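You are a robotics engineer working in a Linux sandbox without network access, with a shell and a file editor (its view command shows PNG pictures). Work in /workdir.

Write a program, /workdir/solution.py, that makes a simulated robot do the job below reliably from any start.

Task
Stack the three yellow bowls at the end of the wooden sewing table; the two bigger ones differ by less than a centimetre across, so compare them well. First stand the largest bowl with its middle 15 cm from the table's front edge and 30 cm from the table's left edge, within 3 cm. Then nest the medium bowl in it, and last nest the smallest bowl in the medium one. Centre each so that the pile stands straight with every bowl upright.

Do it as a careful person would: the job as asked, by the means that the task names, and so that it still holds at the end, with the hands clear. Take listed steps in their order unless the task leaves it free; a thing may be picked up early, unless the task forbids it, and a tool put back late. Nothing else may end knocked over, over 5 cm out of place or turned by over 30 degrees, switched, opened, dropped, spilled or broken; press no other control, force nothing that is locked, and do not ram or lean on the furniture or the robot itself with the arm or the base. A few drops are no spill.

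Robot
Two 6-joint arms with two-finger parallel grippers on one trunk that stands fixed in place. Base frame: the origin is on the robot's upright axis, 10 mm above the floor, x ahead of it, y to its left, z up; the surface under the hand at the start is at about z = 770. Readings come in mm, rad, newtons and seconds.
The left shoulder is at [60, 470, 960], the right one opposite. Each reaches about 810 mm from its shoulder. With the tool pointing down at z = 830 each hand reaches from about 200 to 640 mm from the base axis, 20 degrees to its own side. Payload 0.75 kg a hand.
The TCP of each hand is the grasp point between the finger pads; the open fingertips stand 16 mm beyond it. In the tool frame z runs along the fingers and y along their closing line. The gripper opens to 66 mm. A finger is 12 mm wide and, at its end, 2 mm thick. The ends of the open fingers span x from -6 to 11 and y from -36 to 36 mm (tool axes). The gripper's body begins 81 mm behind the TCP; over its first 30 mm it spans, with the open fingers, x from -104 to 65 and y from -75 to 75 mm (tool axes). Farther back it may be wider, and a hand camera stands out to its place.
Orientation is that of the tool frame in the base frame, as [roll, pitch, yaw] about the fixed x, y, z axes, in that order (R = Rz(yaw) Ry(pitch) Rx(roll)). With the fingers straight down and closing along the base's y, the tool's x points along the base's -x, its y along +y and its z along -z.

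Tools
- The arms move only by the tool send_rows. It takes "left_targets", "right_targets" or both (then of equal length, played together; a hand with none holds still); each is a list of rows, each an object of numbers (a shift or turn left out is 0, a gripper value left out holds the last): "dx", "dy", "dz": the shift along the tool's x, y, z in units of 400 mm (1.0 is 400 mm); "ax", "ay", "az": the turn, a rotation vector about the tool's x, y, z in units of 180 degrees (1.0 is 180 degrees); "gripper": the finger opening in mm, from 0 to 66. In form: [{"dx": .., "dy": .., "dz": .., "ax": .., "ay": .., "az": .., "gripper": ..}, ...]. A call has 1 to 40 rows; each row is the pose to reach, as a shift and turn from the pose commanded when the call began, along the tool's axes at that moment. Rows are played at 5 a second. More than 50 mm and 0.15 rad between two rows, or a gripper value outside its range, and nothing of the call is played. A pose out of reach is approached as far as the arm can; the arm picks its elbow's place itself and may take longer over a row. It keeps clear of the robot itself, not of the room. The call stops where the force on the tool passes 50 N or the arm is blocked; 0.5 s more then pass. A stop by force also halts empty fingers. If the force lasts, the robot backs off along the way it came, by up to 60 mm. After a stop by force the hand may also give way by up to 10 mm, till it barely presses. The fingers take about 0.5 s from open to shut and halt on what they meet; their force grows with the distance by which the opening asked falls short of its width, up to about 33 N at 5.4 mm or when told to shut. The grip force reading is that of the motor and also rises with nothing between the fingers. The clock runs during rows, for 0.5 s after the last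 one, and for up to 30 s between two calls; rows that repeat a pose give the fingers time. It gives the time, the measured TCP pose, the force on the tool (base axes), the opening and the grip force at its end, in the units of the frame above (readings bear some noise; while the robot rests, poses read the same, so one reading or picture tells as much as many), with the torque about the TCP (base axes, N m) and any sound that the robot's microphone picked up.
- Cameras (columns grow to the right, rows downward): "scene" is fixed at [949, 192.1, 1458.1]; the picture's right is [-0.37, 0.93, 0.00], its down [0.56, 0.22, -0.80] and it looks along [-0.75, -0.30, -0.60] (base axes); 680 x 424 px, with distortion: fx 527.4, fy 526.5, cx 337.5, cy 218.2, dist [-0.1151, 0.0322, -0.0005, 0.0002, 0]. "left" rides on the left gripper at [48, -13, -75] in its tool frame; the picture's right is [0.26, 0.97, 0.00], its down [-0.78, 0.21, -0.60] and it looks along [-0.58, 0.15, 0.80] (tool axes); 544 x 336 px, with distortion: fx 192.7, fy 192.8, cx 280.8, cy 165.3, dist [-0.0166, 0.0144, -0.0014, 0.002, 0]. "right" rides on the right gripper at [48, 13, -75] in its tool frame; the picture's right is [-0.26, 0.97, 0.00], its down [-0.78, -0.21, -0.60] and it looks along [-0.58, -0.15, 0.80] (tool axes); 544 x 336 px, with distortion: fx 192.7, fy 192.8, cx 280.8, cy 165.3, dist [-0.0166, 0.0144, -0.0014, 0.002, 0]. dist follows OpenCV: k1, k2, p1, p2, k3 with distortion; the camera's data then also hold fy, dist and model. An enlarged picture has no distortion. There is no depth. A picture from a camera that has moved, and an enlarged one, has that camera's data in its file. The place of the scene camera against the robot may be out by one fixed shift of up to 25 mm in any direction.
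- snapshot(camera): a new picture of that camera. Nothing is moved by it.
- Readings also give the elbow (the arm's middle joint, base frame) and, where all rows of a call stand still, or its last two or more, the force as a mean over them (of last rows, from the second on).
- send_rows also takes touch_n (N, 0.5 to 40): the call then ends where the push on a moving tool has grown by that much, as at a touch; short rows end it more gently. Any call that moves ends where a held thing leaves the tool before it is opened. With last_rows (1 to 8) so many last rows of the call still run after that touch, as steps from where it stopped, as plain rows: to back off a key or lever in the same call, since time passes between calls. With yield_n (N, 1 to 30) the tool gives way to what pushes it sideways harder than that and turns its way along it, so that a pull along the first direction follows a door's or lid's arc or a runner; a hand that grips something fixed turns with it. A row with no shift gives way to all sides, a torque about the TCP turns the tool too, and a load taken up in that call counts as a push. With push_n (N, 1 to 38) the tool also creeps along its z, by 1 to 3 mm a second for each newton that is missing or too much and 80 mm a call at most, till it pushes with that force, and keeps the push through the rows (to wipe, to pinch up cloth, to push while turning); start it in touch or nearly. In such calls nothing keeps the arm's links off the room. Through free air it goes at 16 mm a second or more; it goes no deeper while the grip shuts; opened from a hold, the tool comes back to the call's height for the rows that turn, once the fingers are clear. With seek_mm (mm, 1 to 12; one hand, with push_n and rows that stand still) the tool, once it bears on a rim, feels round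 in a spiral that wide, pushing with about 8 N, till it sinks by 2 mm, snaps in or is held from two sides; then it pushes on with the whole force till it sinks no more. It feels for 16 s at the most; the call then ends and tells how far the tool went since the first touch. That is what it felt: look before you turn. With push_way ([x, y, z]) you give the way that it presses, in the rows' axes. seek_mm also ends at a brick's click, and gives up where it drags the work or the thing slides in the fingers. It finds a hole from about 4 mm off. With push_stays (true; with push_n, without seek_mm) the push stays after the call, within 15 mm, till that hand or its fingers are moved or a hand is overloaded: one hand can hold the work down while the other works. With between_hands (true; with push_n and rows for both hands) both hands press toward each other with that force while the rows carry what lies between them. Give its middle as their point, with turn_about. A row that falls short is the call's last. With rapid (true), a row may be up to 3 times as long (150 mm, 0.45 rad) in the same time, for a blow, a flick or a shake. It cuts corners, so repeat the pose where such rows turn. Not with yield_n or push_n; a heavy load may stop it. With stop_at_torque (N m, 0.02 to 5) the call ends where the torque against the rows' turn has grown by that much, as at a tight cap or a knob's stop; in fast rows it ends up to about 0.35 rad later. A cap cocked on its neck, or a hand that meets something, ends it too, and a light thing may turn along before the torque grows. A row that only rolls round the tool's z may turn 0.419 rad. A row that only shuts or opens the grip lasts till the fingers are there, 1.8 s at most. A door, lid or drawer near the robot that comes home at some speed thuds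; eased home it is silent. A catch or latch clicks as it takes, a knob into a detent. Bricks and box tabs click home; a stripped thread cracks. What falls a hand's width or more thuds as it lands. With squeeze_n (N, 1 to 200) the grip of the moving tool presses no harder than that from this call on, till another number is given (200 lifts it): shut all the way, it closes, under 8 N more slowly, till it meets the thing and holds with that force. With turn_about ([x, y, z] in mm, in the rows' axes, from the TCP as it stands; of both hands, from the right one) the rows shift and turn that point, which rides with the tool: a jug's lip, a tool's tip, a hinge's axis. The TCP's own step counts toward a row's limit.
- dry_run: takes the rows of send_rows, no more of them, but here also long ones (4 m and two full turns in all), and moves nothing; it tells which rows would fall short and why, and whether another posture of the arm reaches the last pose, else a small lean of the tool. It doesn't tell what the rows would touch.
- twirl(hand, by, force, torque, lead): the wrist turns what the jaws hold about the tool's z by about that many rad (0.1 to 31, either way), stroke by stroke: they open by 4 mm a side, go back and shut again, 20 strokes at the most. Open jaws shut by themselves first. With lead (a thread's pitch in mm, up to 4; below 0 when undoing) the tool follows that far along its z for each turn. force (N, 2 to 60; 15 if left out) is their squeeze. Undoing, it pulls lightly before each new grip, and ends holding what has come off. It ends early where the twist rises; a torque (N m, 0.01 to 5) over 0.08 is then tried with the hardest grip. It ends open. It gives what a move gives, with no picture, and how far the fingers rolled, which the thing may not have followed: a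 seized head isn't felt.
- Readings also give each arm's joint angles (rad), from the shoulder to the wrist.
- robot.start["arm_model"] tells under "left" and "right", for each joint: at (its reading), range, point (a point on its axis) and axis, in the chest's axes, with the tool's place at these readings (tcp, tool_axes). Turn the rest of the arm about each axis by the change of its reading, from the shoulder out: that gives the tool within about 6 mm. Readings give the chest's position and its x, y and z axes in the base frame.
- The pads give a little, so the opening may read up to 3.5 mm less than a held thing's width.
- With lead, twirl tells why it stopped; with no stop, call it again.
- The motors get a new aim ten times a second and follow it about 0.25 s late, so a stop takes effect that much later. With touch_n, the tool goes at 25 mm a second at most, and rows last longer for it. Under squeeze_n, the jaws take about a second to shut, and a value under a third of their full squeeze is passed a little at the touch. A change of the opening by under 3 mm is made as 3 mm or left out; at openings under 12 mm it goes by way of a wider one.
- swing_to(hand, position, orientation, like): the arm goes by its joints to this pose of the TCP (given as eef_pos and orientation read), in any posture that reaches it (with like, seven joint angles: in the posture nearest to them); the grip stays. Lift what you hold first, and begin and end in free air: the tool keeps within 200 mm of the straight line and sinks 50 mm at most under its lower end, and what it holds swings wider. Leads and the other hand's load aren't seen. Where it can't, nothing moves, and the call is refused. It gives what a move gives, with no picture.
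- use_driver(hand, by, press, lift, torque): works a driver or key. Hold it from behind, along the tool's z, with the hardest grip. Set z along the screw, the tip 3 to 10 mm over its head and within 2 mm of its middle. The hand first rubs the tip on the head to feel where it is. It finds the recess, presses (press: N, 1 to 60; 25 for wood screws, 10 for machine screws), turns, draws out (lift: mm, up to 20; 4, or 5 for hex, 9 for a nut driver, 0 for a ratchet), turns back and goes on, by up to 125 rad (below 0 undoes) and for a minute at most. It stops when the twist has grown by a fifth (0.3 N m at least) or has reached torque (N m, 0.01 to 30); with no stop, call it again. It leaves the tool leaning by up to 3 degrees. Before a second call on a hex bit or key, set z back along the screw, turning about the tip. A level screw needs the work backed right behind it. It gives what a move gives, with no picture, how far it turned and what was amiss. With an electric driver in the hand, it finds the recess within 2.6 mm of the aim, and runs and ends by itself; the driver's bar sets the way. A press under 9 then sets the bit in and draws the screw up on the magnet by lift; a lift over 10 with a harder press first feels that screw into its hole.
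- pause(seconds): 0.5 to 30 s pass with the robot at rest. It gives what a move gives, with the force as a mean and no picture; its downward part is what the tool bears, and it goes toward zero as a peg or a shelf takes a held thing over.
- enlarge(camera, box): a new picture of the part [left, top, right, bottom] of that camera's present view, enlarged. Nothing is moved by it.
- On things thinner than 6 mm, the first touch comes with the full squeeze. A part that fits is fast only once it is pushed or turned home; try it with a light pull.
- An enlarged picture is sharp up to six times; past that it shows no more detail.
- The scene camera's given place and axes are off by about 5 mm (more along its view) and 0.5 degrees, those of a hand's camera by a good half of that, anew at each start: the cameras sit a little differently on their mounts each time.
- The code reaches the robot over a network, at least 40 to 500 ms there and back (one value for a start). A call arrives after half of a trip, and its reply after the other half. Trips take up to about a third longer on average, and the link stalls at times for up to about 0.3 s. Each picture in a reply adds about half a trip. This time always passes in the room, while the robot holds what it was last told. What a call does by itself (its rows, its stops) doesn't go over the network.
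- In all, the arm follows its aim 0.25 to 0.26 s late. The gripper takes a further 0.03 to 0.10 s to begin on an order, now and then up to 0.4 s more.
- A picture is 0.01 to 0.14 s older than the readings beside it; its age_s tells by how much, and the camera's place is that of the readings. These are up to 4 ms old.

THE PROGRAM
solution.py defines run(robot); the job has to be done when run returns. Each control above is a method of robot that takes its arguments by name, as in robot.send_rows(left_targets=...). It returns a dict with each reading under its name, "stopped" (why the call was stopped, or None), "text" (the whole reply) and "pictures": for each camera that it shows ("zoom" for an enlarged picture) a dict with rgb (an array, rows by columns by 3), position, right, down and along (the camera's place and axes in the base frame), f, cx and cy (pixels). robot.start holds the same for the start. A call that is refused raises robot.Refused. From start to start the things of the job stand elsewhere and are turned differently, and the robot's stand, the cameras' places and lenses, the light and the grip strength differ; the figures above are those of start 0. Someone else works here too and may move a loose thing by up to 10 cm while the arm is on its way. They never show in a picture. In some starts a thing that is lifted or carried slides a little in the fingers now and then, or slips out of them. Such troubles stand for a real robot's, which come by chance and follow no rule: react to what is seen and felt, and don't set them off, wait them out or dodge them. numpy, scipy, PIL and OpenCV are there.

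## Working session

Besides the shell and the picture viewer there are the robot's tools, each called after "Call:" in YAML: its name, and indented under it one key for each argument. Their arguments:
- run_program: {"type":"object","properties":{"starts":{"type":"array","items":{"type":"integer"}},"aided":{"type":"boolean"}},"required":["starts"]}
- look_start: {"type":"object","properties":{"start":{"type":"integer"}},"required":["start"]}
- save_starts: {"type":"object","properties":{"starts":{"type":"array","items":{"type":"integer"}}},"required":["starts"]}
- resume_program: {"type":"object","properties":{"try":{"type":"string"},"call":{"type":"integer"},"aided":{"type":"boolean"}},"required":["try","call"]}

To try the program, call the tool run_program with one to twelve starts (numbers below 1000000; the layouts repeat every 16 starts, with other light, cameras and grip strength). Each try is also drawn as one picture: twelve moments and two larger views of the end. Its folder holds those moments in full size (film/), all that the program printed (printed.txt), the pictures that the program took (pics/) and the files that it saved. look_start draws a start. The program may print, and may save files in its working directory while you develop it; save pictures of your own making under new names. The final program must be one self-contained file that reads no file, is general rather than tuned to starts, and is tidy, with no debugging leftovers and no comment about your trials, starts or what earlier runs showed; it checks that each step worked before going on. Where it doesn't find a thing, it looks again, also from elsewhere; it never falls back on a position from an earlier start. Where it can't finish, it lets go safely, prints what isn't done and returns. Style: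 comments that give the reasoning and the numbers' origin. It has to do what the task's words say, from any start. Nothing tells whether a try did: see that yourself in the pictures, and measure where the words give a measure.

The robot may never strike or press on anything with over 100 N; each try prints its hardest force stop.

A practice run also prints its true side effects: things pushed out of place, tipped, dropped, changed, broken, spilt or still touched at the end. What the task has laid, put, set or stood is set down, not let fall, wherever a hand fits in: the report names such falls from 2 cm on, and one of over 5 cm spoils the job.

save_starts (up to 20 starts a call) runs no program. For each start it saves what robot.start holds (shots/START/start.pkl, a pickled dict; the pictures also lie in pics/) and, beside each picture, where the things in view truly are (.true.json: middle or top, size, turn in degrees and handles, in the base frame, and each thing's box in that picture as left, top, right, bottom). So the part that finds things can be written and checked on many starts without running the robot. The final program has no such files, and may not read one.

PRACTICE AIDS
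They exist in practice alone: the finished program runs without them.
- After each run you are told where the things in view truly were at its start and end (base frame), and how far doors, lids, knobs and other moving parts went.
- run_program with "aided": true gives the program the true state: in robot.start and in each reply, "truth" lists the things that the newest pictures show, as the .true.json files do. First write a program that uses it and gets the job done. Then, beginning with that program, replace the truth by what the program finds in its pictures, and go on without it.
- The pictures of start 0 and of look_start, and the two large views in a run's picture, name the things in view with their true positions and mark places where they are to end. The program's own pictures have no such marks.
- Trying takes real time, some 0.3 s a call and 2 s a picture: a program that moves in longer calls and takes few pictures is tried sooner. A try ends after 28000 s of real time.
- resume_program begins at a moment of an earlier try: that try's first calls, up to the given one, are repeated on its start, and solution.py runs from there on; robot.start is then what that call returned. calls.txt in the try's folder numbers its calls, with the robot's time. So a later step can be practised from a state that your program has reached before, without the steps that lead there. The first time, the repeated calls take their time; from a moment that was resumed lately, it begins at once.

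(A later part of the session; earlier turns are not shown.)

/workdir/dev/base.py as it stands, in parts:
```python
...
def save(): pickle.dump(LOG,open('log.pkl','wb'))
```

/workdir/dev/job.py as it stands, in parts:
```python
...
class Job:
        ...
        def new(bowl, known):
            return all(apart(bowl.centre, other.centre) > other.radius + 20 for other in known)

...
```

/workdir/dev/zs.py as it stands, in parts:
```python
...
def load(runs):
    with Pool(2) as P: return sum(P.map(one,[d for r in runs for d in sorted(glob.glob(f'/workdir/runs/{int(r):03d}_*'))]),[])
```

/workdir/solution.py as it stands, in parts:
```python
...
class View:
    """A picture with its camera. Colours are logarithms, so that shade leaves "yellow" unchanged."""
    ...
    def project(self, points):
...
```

Call:
run_program:
  starts: [612,613,614,615,616,617,618,619,620,621,622,623]

```text
start 612: the program ran to its end; ended at 164 s after 101 calls; force stops 0; side effects: none; picture: runs/059_start612/film.png
truly, at the start (base frame, mm): large bowl middle [493.0, -201.0, 833.0], turned 85.0 degrees; sewing table top top [445.0, -1110.0, 790.0], turned -95.0 degrees; medium bowl middle [434.0, 200.0, 831.0], turned -60.0 degrees; small bowl middle [336.0, -181.0, 822.0], turned 3.0 degrees; marking chalk middle [583.0, -219.0, 794.0], turned -135.0 degrees; coat button middle [597.0, -279.0, 792.0], turned -72.0 degrees; pattern weight middle [593.0, -320.0, 809.0], turned 85.0 degrees; hem piece middle [616.0, -18.0, 790.0], its own corners [[693.0, -99.0, 790.0], [708.0, 38.0, 791.0], [542.0, 59.0, 791.0], [527.0, -77.0, 792.0]], 100% lying open
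truly, at the end (base frame, mm): large bowl middle [420.0, 5.0, 833.0], turned 94.0 degrees; sewing table top top [445.0, -1110.0, 790.0], turned -95.0 degrees; medium bowl middle [420.0, 5.0, 840.0], turned -60.0 degrees; small bowl middle [419.0, 2.0, 836.0], turned -34.0 degrees; pattern weight middle [583.0, -439.0, 809.0], turned 85.0 degrees; pattern weight middle [608.0, -381.0, 809.0], turned 85.0 degrees; pattern weight middle [593.0, -320.0, 809.0], turned 85.0 degrees; tracing sheet middle [589.0, -600.0, 790.0], its own corners [[673.0, -678.0, 790.0], [685.0, -538.0, 790.0], [506.0, -523.0, 790.0], [494.0, -662.0, 790.0]], 100% lying open; coat button middle [597.0, -279.0, 792.0], turned -72.0 degrees; marking chalk middle [583.0, -219.0, 794.0], turned -135.0 degrees
truly, parts that move: hand crank machine crank turns from 0 (shut) to 360 (open) degrees: 0 at the start, 0 to 0 on the way, 0 at the end; light pad key slides from 0 (shut) to 3 (open) mm: -0 at the start, -0 to -0 on the way, -0 at the end; hand crank machine bobbin drawer slides from 0 (shut) to 55 (open) mm: 0 at the start, 0 to 0 on the way, 0 at the end; hand crank machine foot lever turns from 0 (shut) to 50 (open) degrees: 0 at the start, 0 to 0 on the way, 0 at the end; hand crank machine presser foot slides from 0 (shut) to 13 (open) mm: 0 at the start, 0 to 0 on the way, 0 at the end
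Done: the three bowls stand nested at their place.

start 613: the program ran to its end; ended at 137 s after 106 calls; force stops 0; side effects: none; picture: runs/059_start613/film.png
truly, at the start (base frame, mm): large bowl middle [487.0, -152.0, 834.0], turned 91.0 degrees; sewing table top top [534.0, -1061.0, 788.0], turned -89.0 degrees; medium bowl middle [377.0, 230.0, 832.0], turned 109.0 degrees; small bowl middle [322.0, -202.0, 822.0], turned -104.0 degrees; quilt square middle [605.0, -757.0, 789.0], its own corners [[680.0, -834.0, 790.0], [682.0, -687.0, 789.0], [534.0, -682.0, 789.0], [533.0, -829.0, 789.0]], 100% lying open; hem piece middle [590.0, 43.0, 789.0], its own corners [[675.0, -29.0, 789.0], [676.0, 108.0, 789.0], [509.0, 112.0, 789.0], [508.0, -25.0, 790.0]], 100% lying open; tracing sheet middle [625.0, -539.0, 789.0], its own corners [[716.0, -607.0, 788.0], [713.0, -467.0, 788.0], [533.0, -471.0, 788.0], [536.0, -611.0, 789.0]], 100% lying open; quilt square middle [609.0, -937.0, 789.0], its own corners [[683.0, -1014.0, 789.0], [685.0, -867.0, 789.0], [538.0, -862.0, 789.0], [536.0, -1009.0, 789.0]], 100% lying open
truly, at the end (base frame, mm): large bowl middle [403.0, 35.0, 834.0], turned 92.0 degrees; sewing table top top [534.0, -1061.0, 788.0], turned -89.0 degrees; medium bowl middle [403.0, 35.0, 841.0], turned 92.0 degrees; small bowl middle [405.0, 39.0, 837.0], turned -138.0 degrees; pattern weight middle [602.0, -379.0, 807.0], turned 91.0 degrees; pattern weight middle [621.0, -319.0, 807.0], turned 91.0 degrees; tracing sheet middle [625.0, -539.0, 789.0], its own corners [[716.0, -607.0, 788.0], [713.0, -467.0, 788.0], [533.0, -471.0, 788.0], [536.0, -611.0, 789.0]], 100% lying open; pattern weight middle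 [599.0, -260.0, 807.0], turned 91.0 degrees; coat button middle [599.0, -219.0, 790.0], turned -65.0 degrees
truly, parts that move: hand crank machine crank turns from 0 (shut) to 360 (open) degrees: 0 at the start, 0 to 0 on the way, 0 at the end; hand crank machine bobbin drawer slides from 0 (shut) to 55 (open) mm: 0 at the start, 0 to 0 on the way, 0 at the end; presser feet drawer slides from 0 (shut) to 328 (open) mm: 0 at the start, 0 to 0 on the way, 0 at the end; zippers drawer slides from 0 (shut) to 328 (open) mm: 30.1 at the start, 30.1 to 30.1 on the way, 30.1 at the end; hand crank machine needle bar slides from 0 (shut) to 24 (open) mm: 0 at the start, 0 to 0 on the way, 0 at the end; hand crank machine feed dog slides from -3 (shut) to 3 (open) mm: 0 at the start, 0 to 0 on the way, 0 at the end; hand crank machine foot lever turns from 0 (shut) to 50 (open) degrees: 0 at the start, 0 to 0 on the way, 0 at the end; hand crank machine presser foot slides from 0 (shut) to 13 (open) mm: 0 at the start, 0 to 0 on the way, 0 at the end
Done: the three bowls stand nested at their place.

start 614: the program ran to its end; ended at 129 s after 102 calls; force stops 0; side effects: none; picture: runs/059_start614/film.png
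truly, at the start (base frame, mm): large bowl middle [473.0, -211.0, 829.0], turned 84.0 degrees; sewing table top top [402.0, -1118.0, 784.0], turned -96.0 degrees; medium bowl middle [442.0, 195.0, 827.0], turned -168.0 degrees; small bowl middle [322.0, -179.0, 818.0], turned 87.0 degrees; marking chalk middle [562.0, -231.0, 788.0], turned 43.0 degrees; coat button middle [574.0, -292.0, 787.0], turned -73.0 degrees; pattern weight middle [570.0, -332.0, 803.0], turned 84.0 degrees; hem piece middle [600.0, -31.0, 785.0], its own corners [[674.0, -114.0, 785.0], [693.0, 23.0, 786.0], [528.0, 48.0, 786.0], [509.0, -88.0, 786.0]], 100% lying open; pattern weight middle [583.0, -394.0, 803.0], turned 84.0 degrees
truly, at the end (base frame, mm): large bowl middle [412.0, -13.0, 829.0], turned 100.0 degrees; sewing table top top [402.0, -1118.0, 784.0], turned -96.0 degrees; medium bowl middle [412.0, -13.0, 840.0], turned 166.0 degrees; small bowl middle [412.0, -9.0, 836.0], turned 71.0 degrees; pattern weight middle [557.0, -451.0, 803.0], turned 84.0 degrees; pattern weight middle [583.0, -394.0, 803.0], turned 84.0 degrees; pattern weight middle [570.0, -332.0, 803.0], turned 84.0 degrees; tracing sheet middle [559.0, -613.0, 785.0], its own corners [[641.0, -692.0, 785.0], [656.0, -553.0, 785.0], [477.0, -533.0, 785.0], [462.0, -672.0, 785.0]], 100% lying open; coat button middle [574.0, -292.0, 787.0], turned -73.0 degrees; marking chalk middle [562.0, -231.0, 788.0], turned 43.0 degrees
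truly, parts that move: hand crank machine crank turns from 0 (shut) to 360 (open) degrees: 0 at the start, 0 to 0 on the way, 0 at the end; hand crank machine bobbin drawer slides from 0 (shut) to 55 (open) mm: 0 at the start, 0 to 0 on the way, 0 at the end; hand crank machine needle bar slides from 0 (shut) to 24 (open) mm: 0 at the start, 0 to 0 on the way, 0 at the end; hand crank machine foot lever turns from 0 (shut) to 50 (open) degrees: 0 at the start, 0 to 0 on the way, 0 at the end; hand crank machine presser foot slides from 0 (shut) to 13 (open) mm: 0 at the start, 0 to 0 on the way, 0 at the end; light pad key slides from 0 (shut) to 3 (open) mm: -0 at the start, -0 to -0 on the way, -0 at the end
Done: the three bowls stand nested at their place.

start 615: the program ran to its end; ended at 148 s after 103 calls; force stops 0; side effects: none; picture: runs/059_start615/film.png
truly, at the start (base frame, mm): large bowl middle [466.0, -230.0, 818.0], turned 91.0 degrees; sewing table top top [511.0, -1140.0, 773.0], turned -89.0 degrees; medium bowl middle [355.0, 153.0, 816.0], turned -83.0 degrees; small bowl middle [302.0, -246.0, 806.0], turned -70.0 degrees; marking chalk middle [557.0, -239.0, 777.0], turned -130.0 degrees; coat button middle [577.0, -298.0, 775.0], turned 115.0 degrees; pattern weight middle [578.0, -339.0, 792.0], turned 91.0 degrees; hem piece middle [569.0, -36.0, 773.0], its own corners [[654.0, -109.0, 773.0], [655.0, 29.0, 774.0], [488.0, 33.0, 774.0], [487.0, -104.0, 774.0]], 100% lying open; pattern weight middle [599.0, -398.0, 792.0], turned 91.0 degrees; pattern weight middle [580.0, -459.0, 792.0], turned 91.0 degrees
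truly, at the end (base frame, mm): large bowl middle [381.0, -40.0, 818.0], turned 90.0 degrees; sewing table top top [511.0, -1140.0, 773.0], turned -89.0 degrees; medium bowl middle [381.0, -39.0, 825.0], turned -88.0 degrees; small bowl middle [383.0, -36.0, 821.0], turned -113.0 degrees; pattern weight middle [580.0, -459.0, 792.0], turned 91.0 degrees; pattern weight middle [578.0, -339.0, 792.0], turned 91.0 degrees; pattern weight middle [599.0, -398.0, 792.0], turned 91.0 degrees; coat button middle [577.0, -298.0, 775.0], turned 115.0 degrees; marking chalk middle [557.0, -239.0, 777.0], turned -130.0 degrees; tracing sheet middle [602.0, -618.0, 773.0], its own corners [[694.0, -687.0, 773.0], [691.0, -547.0, 773.0], [511.0, -550.0, 773.0], [514.0, -690.0, 773.0]], 100% lying open
truly, parts that move: hand crank machine crank turns from 0 (shut) to 360 (open) degrees: 0 at the start, 0 to 0 on the way, 0 at the end; light pad key slides from 0 (shut) to 3 (open) mm: -0 at the start, -0 to -0 on the way, -0 at the end; hand crank machine bobbin drawer slides from 0 (shut) to 55 (open) mm: 0 at the start, 0 to 0 on the way, 0 at the end; hand crank machine needle bar slides from 0 (shut) to 24 (open) mm: 0 at the start, 0 to 0 on the way, 0 at the end; hand crank machine presser foot slides from 0 (shut) to 13 (open) mm: 0 at the start, 0 to 0 on the way, 0 at the end
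Done: the three bowls stand nested at their place.

start 616: the program ran to its end; ended at 130 s after 103 calls; force stops 0; side effects: none; picture: runs/059_start616/film.png
truly, at the start (base frame, mm): large bowl middle [512.0, -182.0, 821.0], turned 84.0 degrees; medium bowl middle [476.0, 222.0, 819.0], turned -68.0 degrees; small bowl middle [365.0, -146.0, 809.0], turned 84.0 degrees; marking chalk middle [601.0, -202.0, 779.0], turned -137.0 degrees; coat button middle [614.0, -263.0, 777.0], turned 107.0 degrees; pattern weight middle [610.0, -303.0, 794.0], turned 84.0 degrees; hem piece middle [638.0, -2.0, 775.0], its own corners [[713.0, -85.0, 776.0], [732.0, 52.0, 776.0], [567.0, 77.0, 776.0], [548.0, -60.0, 777.0]], 100% lying open
truly, at the end (base frame, mm): large bowl middle [457.0, 17.0, 821.0], turned 93.0 degrees; medium bowl middle [457.0, 17.0, 828.0], turned -87.0 degrees; small bowl middle [459.0, 21.0, 824.0], turned 65.0 degrees; pattern weight middle [597.0, -423.0, 794.0], turned 84.0 degrees; pattern weight middle [623.0, -365.0, 794.0], turned 84.0 degrees; tracing sheet middle [600.0, -584.0, 775.0], its own corners [[682.0, -663.0, 775.0], [696.0, -524.0, 775.0], [518.0, -505.0, 775.0], [503.0, -644.0, 776.0]], 100% lying open; pattern weight middle [610.0, -303.0, 794.0], turned 84.0 degrees; coat button middle [614.0, -263.0, 777.0], turned 107.0 degrees
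truly, parts that move: hand crank machine crank turns from 0 (shut) to 360 (open) degrees: 0 at the start, 0 to 0 on the way, 0 at the end; hand crank machine bobbin drawer slides from 0 (shut) to 55 (open) mm: 0 at the start, 0 to 0 on the way, 0 at the end; hand crank machine needle bar slides from 0 (shut) to 24 (open) mm: 0 at the start, 0 to 0 on the way, 0 at the end; hand crank machine foot lever turns from 0 (shut) to 50 (open) degrees: 0 at the start, 0 to 0 on the way, 0 at the end; light pad key slides from 0 (shut) to 3 (open) mm: -0 at the start, -0 to -0 on the way, -0 at the end
Done: the three bowls stand nested at their place.

start 617: the program ran to its end; ended at 154 s after 122 calls; force stops 0; side effects: none; picture: runs/059_start617/film.png
truly, at the start (base frame, mm): large bowl middle [463.0, -224.0, 833.0], turned 84.0 degrees; sewing table top top [395.0, -1132.0, 788.0], turned -96.0 degrees; medium bowl middle [418.0, 176.0, 831.0], turned 27.0 degrees; small bowl middle [307.0, -180.0, 822.0], turned -178.0 degrees; marking chalk middle [552.0, -244.0, 792.0], turned -137.0 degrees; coat button middle [564.0, -305.0, 790.0], turned 107.0 degrees; hem piece middle [589.0, -44.0, 789.0], its own corners [[664.0, -126.0, 789.0], [683.0, 10.0, 789.0], [518.0, 35.0, 789.0], [499.0, -101.0, 790.0]], 100% lying open; pattern weight middle [560.0, -345.0, 807.0], turned 84.0 degrees
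truly, at the end (base frame, mm): large bowl middle [403.0, -23.0, 833.0], turned 118.0 degrees; sewing table top top [395.0, -1132.0, 788.0], turned -96.0 degrees; medium bowl middle [403.0, -22.0, 840.0], turned 15.0 degrees; small bowl middle [406.0, -20.0, 836.0], turned 148.0 degrees; pattern weight middle [547.0, -464.0, 807.0], turned 84.0 degrees; pattern weight middle [574.0, -407.0, 807.0], turned 84.0 degrees; pattern weight middle [560.0, -345.0, 807.0], turned 84.0 degrees; coat button middle [564.0, -305.0, 790.0], turned 107.0 degrees; tracing sheet middle [550.0, -625.0, 789.0], its own corners [[632.0, -705.0, 788.0], [647.0, -565.0, 788.0], [468.0, -546.0, 788.0], [453.0, -685.0, 789.0]], 100% lying open; marking chalk middle [552.0, -244.0, 792.0], turned -137.0 degrees
truly, parts that move: hand crank machine crank turns from 0 (shut) to 360 (open) degrees: 0 at the start, 0 to 0 on the way, 0 at the end; presser feet drawer slides from 0 (shut) to 328 (open) mm: 27.4 at the start, 27.4 to 27.4 on the way, 27.4 at the end; hand crank machine bobbin drawer slides from 0 (shut) to 55 (open) mm: 0 at the start, 0 to 0 on the way, 0 at the end; light pad key slides from 0 (shut) to 3 (open) mm: -0 at the start, -0 to -0 on the way, -0 at the end; hand crank machine feed dog slides from -3 (shut) to 3 (open) mm: 0 at the start, 0 to 0 on the way, 0 at the end; hand crank machine needle bar slides from 0 (shut) to 24 (open) mm: 0 at the start, 0 to 0 on the way, 0 at the end; hand crank machine foot lever turns from 0 (shut) to 50 (open) degrees: 0 at the start, 0 to 0 on the way, 0 at the end; hand crank machine presser foot slides from 0 (shut) to 13 (open) mm: 0 at the start, 0 to 0 on the way, 0 at the end
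Done: the three bowls stand nested at their place.

start 618: the program ran to its end; ended at 137 s after 103 calls; force stops 0; side effects: none; picture: runs/059_start618/film.png
truly, at the start (base frame, mm): large bowl middle [508.0, -205.0, 825.0], turned 89.0 degrees; sewing table top top [529.0, -1115.0, 780.0], turned -91.0 degrees; medium bowl middle [411.0, 189.0, 823.0], turned -120.0 degrees; small bowl middle [346.0, -181.0, 813.0], turned 70.0 degrees; marking chalk middle [599.0, -216.0, 784.0], turned 49.0 degrees; coat button middle [617.0, -275.0, 783.0], turned 113.0 degrees; pattern weight middle [617.0, -316.0, 799.0], turned 89.0 degrees
truly, at the end (base frame, mm): large bowl middle [426.0, -12.0, 825.0], turned 109.0 degrees; sewing table top top [529.0, -1115.0, 780.0], turned -91.0 degrees; medium bowl middle [426.0, -12.0, 831.0], turned -122.0 degrees; small bowl middle [426.0, -9.0, 828.0], turned 20.0 degrees; pattern weight middle [615.0, -436.0, 799.0], turned 89.0 degrees; pattern weight middle [617.0, -316.0, 799.0], turned 89.0 degrees; pattern weight middle [636.0, -376.0, 799.0], turned 89.0 degrees; coat button middle [617.0, -275.0, 783.0], turned 113.0 degrees; tracing sheet middle [634.0, -596.0, 781.0], its own corners [[723.0, -667.0, 780.0], [725.0, -527.0, 780.0], [545.0, -525.0, 780.0], [543.0, -665.0, 781.0]], 100% lying open; marking chalk middle [599.0, -216.0, 784.0], turned 49.0 degrees
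truly, parts that move: hand crank machine crank turns from 0 (shut) to 360 (open) degrees: 0 at the start, 0 to 0 on the way, 0 at the end; hand crank machine bobbin drawer slides from 0 (shut) to 55 (open) mm: 0 at the start, 0 to 0 on the way, 0 at the end; zippers drawer slides from 0 (shut) to 328 (open) mm: 53.9 at the start, 53.9 to 53.9 on the way, 53.9 at the end; hand crank machine foot lever turns from 0 (shut) to 50 (open) degrees: 0 at the start, 0 to 0 on the way, 0 at the end; hand crank machine presser foot slides from 0 (shut) to 13 (open) mm: 0 at the start, 0 to 0 on the way, 0 at the end
Done: the three bowls stand nested at their place.

start 619: the program ran to its end; ended at 161 s after 122 calls; force stops 0; side effects: none; picture: runs/059_start619/film.png
truly, at the start (base frame, mm): large bowl middle [473.0, -244.0, 819.0], turned 86.0 degrees; sewing table top top [434.0, -1154.0, 773.0], turned -94.0 degrees; medium bowl middle [413.0, 121.0, 817.0], turned 169.0 degrees; small bowl middle [310.0, -229.0, 807.0], turned -163.0 degrees; marking chalk middle [563.0, -261.0, 777.0], turned -135.0 degrees; hem piece middle [594.0, -60.0, 774.0], its own corners [[671.0, -140.0, 774.0], [685.0, -3.0, 774.0], [520.0, 17.0, 774.0], [506.0, -120.0, 775.0]], 100% lying open; coat button middle [577.0, -322.0, 775.0], turned 109.0 degrees; pattern weight middle [574.0, -362.0, 792.0], turned 86.0 degrees
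truly, at the end (base frame, mm): large bowl middle [413.0, -40.0, 819.0], turned 133.0 degrees; sewing table top top [434.0, -1154.0, 773.0], turned -94.0 degrees; medium bowl middle [413.0, -40.0, 826.0], turned -175.0 degrees; small bowl middle [414.0, -36.0, 822.0], turned 165.0 degrees; pattern weight middle [565.0, -482.0, 792.0], turned 86.0 degrees; pattern weight middle [574.0, -362.0, 792.0], turned 86.0 degrees; pattern weight middle [590.0, -423.0, 792.0], turned 86.0 degrees; coat button middle [577.0, -322.0, 775.0], turned 109.0 degrees; marking chalk middle [563.0, -261.0, 777.0], turned -135.0 degrees; tracing sheet middle [573.0, -643.0, 773.0], its own corners [[657.0, -719.0, 773.0], [668.0, -580.0, 773.0], [489.0, -566.0, 773.0], [478.0, -706.0, 774.0]], 100% lying open
truly, parts that move: hand crank machine crank turns from 0 (shut) to 360 (open) degrees: 0 at the start, 0 to 0 on the way, 0 at the end; hand crank machine bobbin drawer slides from 0 (shut) to 55 (open) mm: 0 at the start, 0 to 0 on the way, 0 at the end; light pad key slides from 0 (shut) to 3 (open) mm: -0 at the start, -0 to -0 on the way, -0 at the end; zippers drawer slides from 0 (shut) to 328 (open) mm: 36.8 at the start, 36.8 to 36.8 on the way, 36.8 at the end; hand crank machine needle bar slides from 0 (shut) to 24 (open) mm: 0 at the start, 0 to 0 on the way, 0 at the end; hand crank machine feed dog slides from -3 (shut) to 3 (open) mm: 0 at the start, 0 to 0 on the way, 0 at the end; hand crank machine foot lever turns from 0 (shut) to 50 (open) degrees: 0 at the start, 0 to 0 on the way, 0 at the end; hand crank machine presser foot slides from 0 (shut) to 13 (open) mm: 0 at the start, 0 to 0 on the way, 0 at the end
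Done: the three bowls stand nested at their place.

start 620: the program ran to its end; ended at 146 s after 100 calls; force stops 0; side effects: none; picture: runs/059_start620/film.png
truly, at the start (base frame, mm): large bowl middle [445.0, -220.0, 830.0], turned 90.0 degrees; medium bowl middle [351.0, 174.0, 828.0], turned 154.0 degrees; small bowl middle [288.0, -182.0, 819.0], turned 176.0 degrees; marking chalk middle [536.0, -231.0, 790.0], turned -131.0 degrees; hem piece middle [552.0, -28.0, 786.0], its own corners [[635.0, -102.0, 786.0], [639.0, 36.0, 787.0], [472.0, 43.0, 787.0], [468.0, -94.0, 787.0]], 100% lying open; coat button middle [555.0, -289.0, 788.0], turned 113.0 degrees; pattern weight middle [555.0, -330.0, 805.0], turned 90.0 degrees
truly, at the end (base frame, mm): large bowl middle [363.0, -23.0, 830.0], turned 116.0 degrees; sewing table top top [474.0, -1130.0, 786.0], turned -90.0 degrees; medium bowl middle [363.0, -23.0, 837.0], turned 144.0 degrees; small bowl middle [364.0, -20.0, 833.0], turned 143.0 degrees
truly, parts that move: hand crank machine crank turns from 0 (shut) to 360 (open) degrees: 0 at the start, 0 to 0 on the way, 0 at the end; hand crank machine bobbin drawer slides from 0 (shut) to 55 (open) mm: 0 at the start, 0 to 0 on the way, 0 at the end; hand crank machine foot lever turns from 0 (shut) to 50 (open) degrees: 0 at the start, 0 to 0 on the way, 0 at the end; hand crank machine presser foot slides from 0 (shut) to 13 (open) mm: 0 at the start, 0 to 0 on the way, 0 at the end
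Done: the three bowls stand nested at their place.

start 621: the program ran to its end; ended at 136 s after 103 calls; force stops 0; side effects: none; picture: runs/059_start621/film.png
truly, at the start (base frame, mm): large bowl middle [528.0, -210.0, 829.0], turned 97.0 degrees; medium bowl middle [383.0, 158.0, 827.0], turned -151.0 degrees; small bowl middle [373.0, -262.0, 818.0], turned -167.0 degrees; hem piece middle [612.0, -6.0, 784.0], its own corners [[703.0, -70.0, 785.0], [691.0, 67.0, 785.0], [525.0, 55.0, 785.0], [537.0, -82.0, 786.0]], 100% lying open
truly, at the end (base frame, mm): large bowl middle [425.0, -25.0, 829.0], turned 93.0 degrees; sewing table top top [662.0, -1110.0, 784.0], turned -83.0 degrees; medium bowl middle [425.0, -25.0, 836.0], turned -166.0 degrees; small bowl middle [428.0, -22.0, 832.0], turned 143.0 degrees; pattern weight middle [664.0, -425.0, 803.0], turned 97.0 degrees; pattern weight middle [650.0, -306.0, 803.0], turned 97.0 degrees; pattern weight middle [677.0, -364.0, 803.0], turned 97.0 degrees; coat button middle [645.0, -266.0, 786.0], turned 120.0 degrees
truly, parts that move: hand crank machine crank turns from 0 (shut) to 360 (open) degrees: 0 at the start, 0 to 0 on the way, 0 at the end; hand crank machine bobbin drawer slides from 0 (shut) to 55 (open) mm: 0 at the start, 0 to 0 on the way, 0 at the end
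Done: the three bowls stand nested at their place.

start 622: the program ran to its end; ended at 130 s after 102 calls; force stops 0; side effects: none; picture: runs/059_start622/film.png
truly, at the start (base frame, mm): large bowl middle [488.0, -178.0, 831.0], turned 93.0 degrees; medium bowl middle [376.0, 204.0, 829.0], turned -152.0 degrees; small bowl middle [321.0, -161.0, 820.0], turned 71.0 degrees; quilt square middle [628.0, -779.0, 787.0], its own corners [[705.0, -853.0, 788.0], [702.0, -706.0, 787.0], [554.0, -706.0, 787.0], [558.0, -854.0, 787.0]], 100% lying open; hem piece middle [584.0, 20.0, 787.0], its own corners [[672.0, -49.0, 787.0], [668.0, 88.0, 788.0], [501.0, 86.0, 788.0], [505.0, -51.0, 788.0]], 100% lying open; tracing sheet middle [639.0, -560.0, 787.0], its own corners [[733.0, -625.0, 787.0], [725.0, -486.0, 787.0], [546.0, -495.0, 787.0], [553.0, -635.0, 787.0]], 100% lying open
truly, at the end (base frame, mm): large bowl middle [403.0, 9.0, 831.0], turned 118.0 degrees; sewing table top top [568.0, -1085.0, 787.0], turned -87.0 degrees; medium bowl middle [404.0, 9.0, 838.0], turned -165.0 degrees; small bowl middle [406.0, 13.0, 834.0], turned 19.0 degrees
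truly, parts that move: hand crank machine crank turns from 0 (shut) to 360 (open) degrees: 0 at the start, 0 to 0 on the way, 0 at the end; hand crank machine bobbin drawer slides from 0 (shut) to 55 (open) mm: 0 at the start, 0 to 0 on the way, 0 at the end; hand crank machine needle bar slides from 0 (shut) to 24 (open) mm: 0 at the start, 0 to 0 on the way, 0 at the end; hand crank machine feed dog slides from -3 (shut) to 3 (open) mm: 0 at the start, 0 to 0 on the way, 0 at the end; hand crank machine presser foot slides from 0 (shut) to 13 (open) mm: 0 at the start, 0 to 0 on the way, 0 at the end
Done: the three bowls stand nested at their place.

start 623: the program ran to its end; ended at 218 s after 150 calls; force stops 0; side effects: none; picture: runs/059_start623/film.png
truly, at the start (base frame, mm): large bowl middle [463.0, -238.0, 818.0], turned 91.0 degrees; medium bowl middle [350.0, 137.0, 816.0], turned -151.0 degrees; small bowl middle [313.0, -220.0, 806.0], turned 91.0 degrees; marking chalk middle [554.0, -247.0, 777.0], turned -130.0 degrees; hem piece middle [567.0, -44.0, 774.0], its own corners [[651.0, -117.0, 774.0], [653.0, 21.0, 774.0], [486.0, 26.0, 774.0], [484.0, -112.0, 775.0]], 100% lying open; coat button middle [574.0, -304.0, 776.0], turned 114.0 degrees; pattern weight middle [575.0, -346.0, 792.0], turned 91.0 degrees
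truly, at the end (base frame, mm): large bowl middle [385.0, -52.0, 818.0], turned 148.0 degrees; sewing table top top [506.0, -1147.0, 773.0], turned -89.0 degrees; medium bowl middle [385.0, -52.0, 824.0], turned -135.0 degrees; small bowl middle [386.0, -49.0, 821.0], turned 67.0 degrees; pattern weight middle [576.0, -466.0, 792.0], turned 91.0 degrees; pattern weight middle [575.0, -346.0, 792.0], turned 91.0 degrees; pattern weight middle [595.0, -406.0, 792.0], turned 91.0 degrees; coat button middle [574.0, -304.0, 776.0], turned 114.0 degrees; marking chalk middle [554.0, -247.0, 777.0], turned -130.0 degrees; tracing sheet middle [599.0, -626.0, 773.0], its own corners [[690.0, -695.0, 773.0], [688.0, -555.0, 773.0], [508.0, -557.0, 773.0], [510.0, -697.0, 774.0]], 100% lying open
truly, parts that move: hand crank machine crank turns from 0 (shut) to 360 (open) degrees: 0 at the start, 0 to 0 on the way, 0 at the end; hand crank machine bobbin drawer slides from 0 (shut) to 55 (open) mm: 0 at the start, 0 to 0 on the way, 0 at the end
Setback: the bowl is not where it was seen last.
Done: the three bowls stand nested at their place.
```

```bash
cd /workdir; cp solution.py dev/old/final_v4.py; cp dev/job.py dev/old/job_v4.py; cp dev/vis.py dev/old/vis_v4.py
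python3 - <<'E'
import json,glob,numpy as np
# table size from a saved truth file
for f in sorted(glob.glob('shots/*/pics/*scene*.true.json'))[:40]:
    d=json.load(open(f)); d=d if isinstance(d,list) else d.get('things',d)
    for t in d:
        if 'table top' in str(t.get('name','')): print(f.split('/')[1], t); break
E
```

```text
1 {'name': 'sewing table top', 'top': [612.0, -1042.0, 788.0], 'size': [2600.0, 480.0], 'yaw': -85.0}
10 {'name': 'sewing table top', 'top': [528.0, -1115.0, 780.0], 'size': [2600.0, 480.0], 'yaw': -91.0}
11 {'name': 'sewing table top', 'top': [434.0, -1154.0, 773.0], 'size': [2600.0, 480.0], 'yaw': -94.0}
14 {'name': 'sewing table top', 'top': [568.0, -1085.0, 787.0], 'size': [2600.0, 480.0], 'yaw': -87.0}
15 {'name': 'sewing table top', 'top': [506.0, -1148.0, 773.0], 'size': [2600.0, 480.0], 'yaw': -89.0}
19 {'name': 'sewing table top', 'top': [641.0, -1026.0, 774.0], 'size': [2600.0, 480.0], 'yaw': -85.0}
2 {'name': 'sewing table top', 'top': [451.0, -1173.0, 781.0], 'size': [2600.0, 480.0], 'yaw': -92.0}
21 {'name': 'sewing table top', 'top': [534.0, -1061.0, 788.0], 'size': [2600.0, 480.0], 'yaw': -89.0}
23 {'name': 'sewing table top', 'top': [511.0, -1140.0, 773.0], 'size': [2600.0, 480.0], 'yaw': -89.0}
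24 {'name': 'sewing table top', 'top': [445.0, -1090.0, 775.0], 'size': [2600.0, 480.0], 'yaw': -96.0}
26 {'name': 'sewing table top', 'top': [528.0, -1115.0, 780.0], 'size': [2600.0, 480.0], 'yaw': -91.0}
27 {'name': 'sewing table top', 'top': [434.0, -1154.0, 773.0], 'size': [2600.0, 480.0], 'yaw': -94.0}
29 {'name': 'sewing table top', 'top': [662.0, -1110.0, 784.0], 'size': [2600.0, 480.0], 'yaw': -83.0}
3 {'name': 'sewing table top', 'top': [641.0, -1026.0, 774.0], 'size': [2600.0, 480.0], 'yaw': -85.0}
30 {'name': 'sewing table top', 'top': [568.0, -1085.0, 787.0], 'size': [2600.0, 480.0], 'yaw': -87.0}
31 {'name': 'sewing table top', 'top': [506.0, -1148.0, 773.0], 'size': [2600.0, 480.0], 'yaw': -89.0}
32 {'name': 'sewing table top', 'top': [484.0, -1136.0, 770.0], 'size': [2600.0, 480.0], 'yaw': -91.0}
34 {'name': 'sewing table top', 'top': [451.0, -1173.0, 781.0], 'size': [2600.0, 480.0], 'yaw': -92.0}
36 {'name': 'sewing table top', 'top': [445.0, -1110.0, 790.0], 'size': [2600.0, 480.0], 'yaw': -95.0}
37 {'name': 'sewing table top', 'top': [534.0, -1061.0, 788.0], 'size': [2600.0, 480.0], 'yaw': -89.0}
38 {'name': 'sewing table top', 'top': [402.0, -1118.0, 784.0], 'size': [2600.0, 480.0], 'yaw': -96.0}
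39 {'name': 'sewing table top', 'top': [511.0, -1140.0, 773.0], 'size': [2600.0, 480.0], 'yaw': -89.0}
4 {'name': 'sewing table top', 'top': [445.0, -1110.0, 790.0], 'size': [2600.0, 480.0], 'yaw': -95.0}
41 {'name': 'sewing table top', 'top': [395.0, -1132.0, 788.0], 'size': [2600.0, 480.0], 'yaw': -96.0}
42 {'name': 'sewing table top', 'top': [529.0, -1115.0, 780.0], 'size': [2600.0, 480.0], 'yaw': -91.0}
43 {'name': 'sewing table top', 'top': [434.0, -1154.0, 773.0], 'size': [2600.0, 480.0], 'yaw': -94.0}
```

View /workdir/runs/059_start614/film.png

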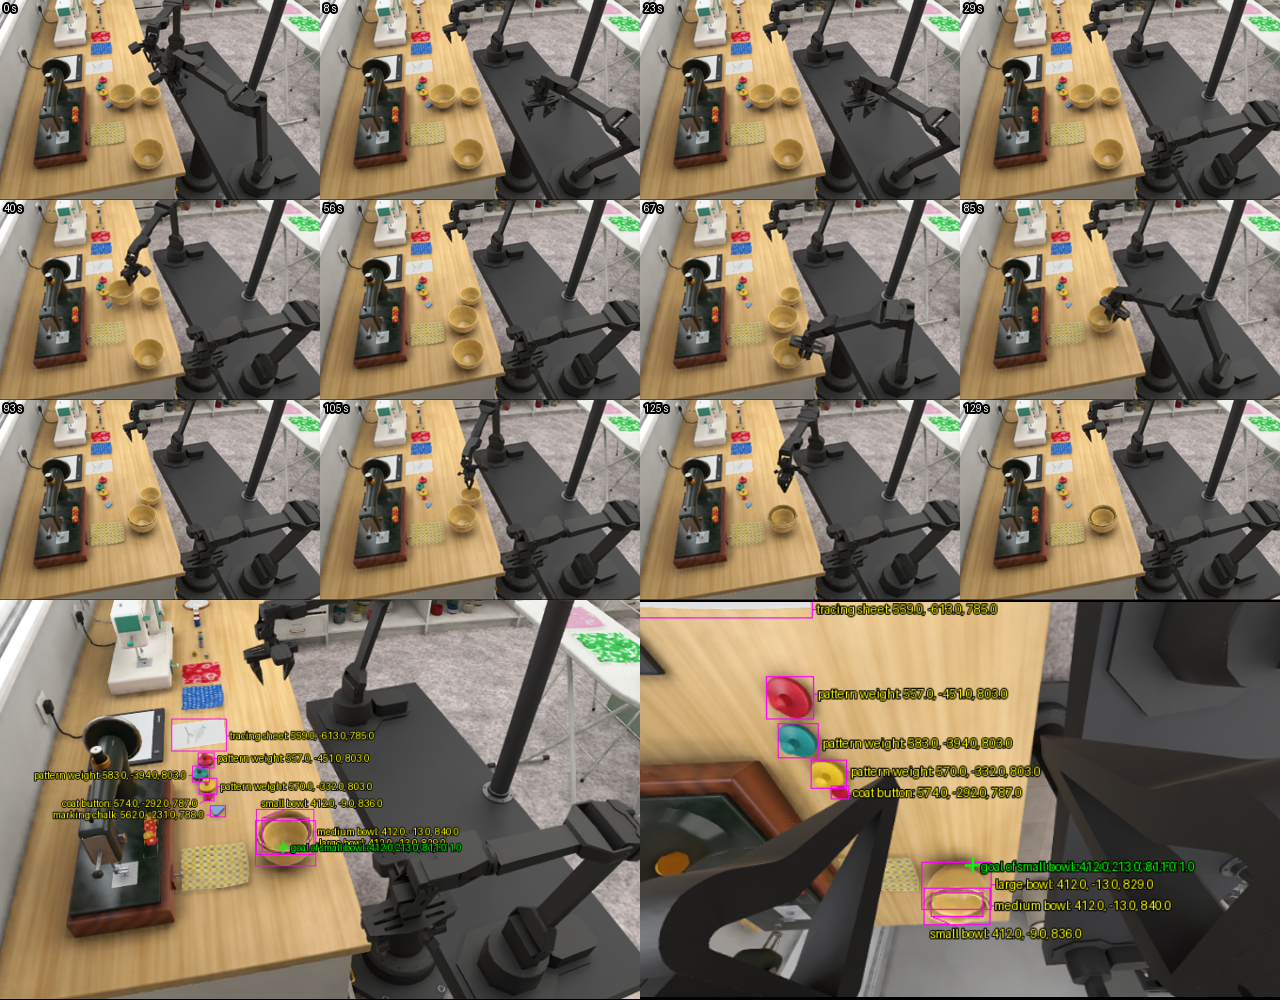

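```bash
cd /workdir; python3 - <<'E'
import numpy as np,glob
from PIL import Image, ImageDraw
R={612:((445,-1110,-95),(420,5),(420,5),(419,2)),613:((534,-1061,-89),(403,35),(403,35),(405,39)),614:((402,-1118,-96),(412,-13),(412,-13),(412,-9)),
615:((511,-1140,-89),(381,-40),(381,-39),(383,-36)),616:((445,-1090,-96),(457,17),(457,17),(459,21)),617:((395,-1132,-96),(403,-23),(403,-22),(406,-20)),
618:((529,-1115,-91),(426,-12),(426,-12),(426,-9)),619:((434,-1154,-94),(413,-40),(413,-40),(414,-36)),620:((474,-1130,-90),(363,-23),(363,-23),(364,-20)),
621:((662,-1110,-83),(425,-25),(425,-25),(428,-22)),622:((568,-1085,-87),(403,9),(404,9),(406,13)),623:((506,-1147,-89),(385,-52),(385,-52),(386,-49))}
G={0:(400,-34),1:(408,44),2:(373,-71),3:(431,59),4:(429,-5),5:(404,37),6:(413,-13),7:(382,-42),8:(452,15),9:(402,-27),10:(429,-14),11:(407,-49),12:(365,-30),13:(426,-30),14:(394,6),15:(379,-50)}
for s,((x,y,a),l,m,sm) in R.items():
    a=np.radians(a+90); ex=np.array([np.cos(a),np.sin(a)]); ey=np.array([-np.sin(a),np.cos(a)])
    d=np.array(l)-[x,y]
    print(s,'front %.0f (yaw rounding +-9) left %.0f'%(240+d@ex,1300-d@ey),'to goal mark %.0f'%np.hypot(*np.subtract(l,G[s%16])),'m off %.0f s off %.0f'%(np.hypot(*np.subtract(l,m)),np.hypot(*np.subtract(sm,m))))
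W,H=400,250
im=Image.new('RGB',(4*W,3*H))
for i,s in enumerate(R):
    f=sorted(glob.glob(f'runs/059_start{s}/pics/*zoom*.png'))[-1]
    t=Image.open(f).convert('RGB').resize((W,H)); ImageDraw.Draw(t).text((4,4),str(s),fill='red'); im.paste(t,(i%4*W,i//4*H))
im.save('dev/ends059.png')
E
```

```text
612 front 118 (yaw rounding +-9) left 191 to goal mark 13 m off 0 s off 3
613 front 128 (yaw rounding +-9) left 202 to goal mark 2 m off 0 s off 4
614 front 134 (yaw rounding +-9) left 200 to goal mark 1 m off 0 s off 4
615 front 129 (yaw rounding +-9) left 198 to goal mark 2 m off 1 s off 4
616 front 136 (yaw rounding +-9) left 198 to goal mark 5 m off 0 s off 4
617 front 132 (yaw rounding +-9) left 196 to goal mark 4 m off 1 s off 4
618 front 118 (yaw rounding +-9) left 199 to goal mark 4 m off 0 s off 3
619 front 141 (yaw rounding +-9) left 190 to goal mark 11 m off 0 s off 4
620 front 129 (yaw rounding +-9) left 193 to goal mark 7 m off 0 s off 3
621 front 137 (yaw rounding +-9) left 194 to goal mark 5 m off 0 s off 4
622 front 132 (yaw rounding +-9) left 199 to goal mark 9 m off 1 s off 4
623 front 138 (yaw rounding +-9) left 203 to goal mark 6 m off 0 s off 3
```

View /workdir/dev/ends059.png

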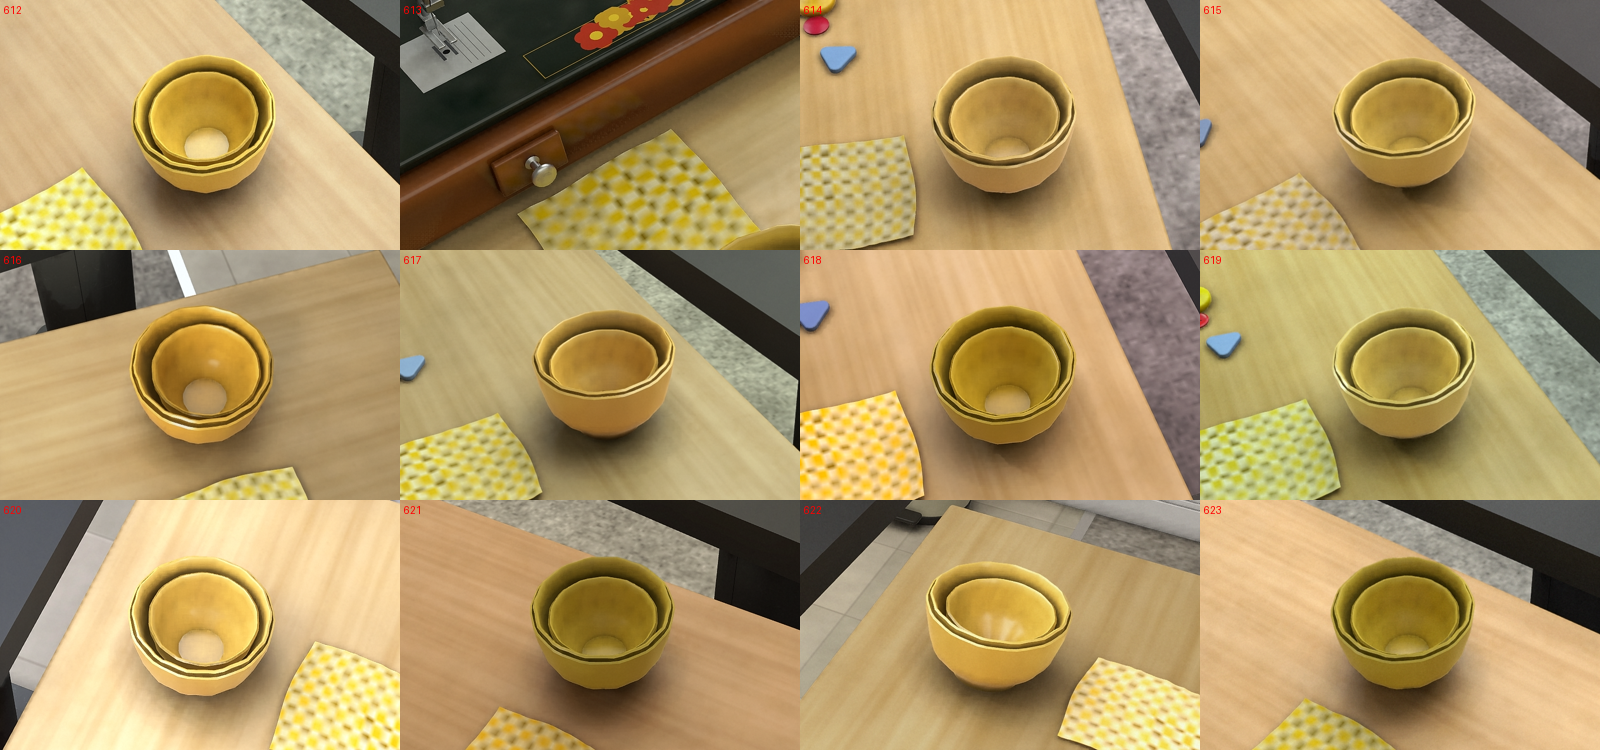

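```bash
cd /workdir; ls runs/059_start613/pics | tail -8; python3 - <<'E'
import numpy as np,glob,json,cv2
from PIL import Image
import solution as S
R={613:((534,-1061,788,-89),(403,35)),614:((402,-1118,784,-96),(412,-13)),620:((474,-1130,786,-90),(363,-23))}
out=[]
for s,((x,y,z,a),l) in R.items():
    f=sorted(glob.glob(f'runs/059_start{s}/pics/*scene*.png'))[-1]
    js=f[:-4]+'.json'
    try: c=json.load(open(js))
    except Exception: c=json.load(open(sorted(glob.glob(f'runs/059_start{s}/pics/*scene*.json'))[0]))
    rgb=np.array(Image.open(f).convert('RGB')); c['rgb']=rgb
    v=S.View(c); a=np.radians(a+90); ex=np.array([np.cos(a),np.sin(a),0]); ey=np.array([-np.sin(a),np.cos(a),0])
    im=rgb.copy()
    def corner(p,col):
        pts=np.vstack([np.linspace(p-900*ey,p,30),np.linspace(p,p+450*ex,30)])
        cv2.polylines(im,[np.int32(v.project(pts).round())],False,col,1)
    corner(np.array([*l,z])-150*ex+300*ey,(255,0,0))
    corner(np.array([x,y,z])-240*ex+1300*ey,(0,0,255))
    out.append(cv2.resize(im,(680,424)))
z=sorted(glob.glob('runs/059_start613/pics/*zoom*.png'))[-2]
out.append(cv2.resize(np.array(Image.open(z).convert('RGB')),(680,424)))
Image.fromarray(np.vstack([np.hstack(out[:2]),np.hstack(out[2:])])).save('dev/edges059.png')
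E
rm -rf __pycache__
```

```text
122_zoom.json
122_zoom.png
123_zoom.json
123_zoom.png
124_zoom.json
124_zoom.png
125_zoom.json
125_zoom.png
```

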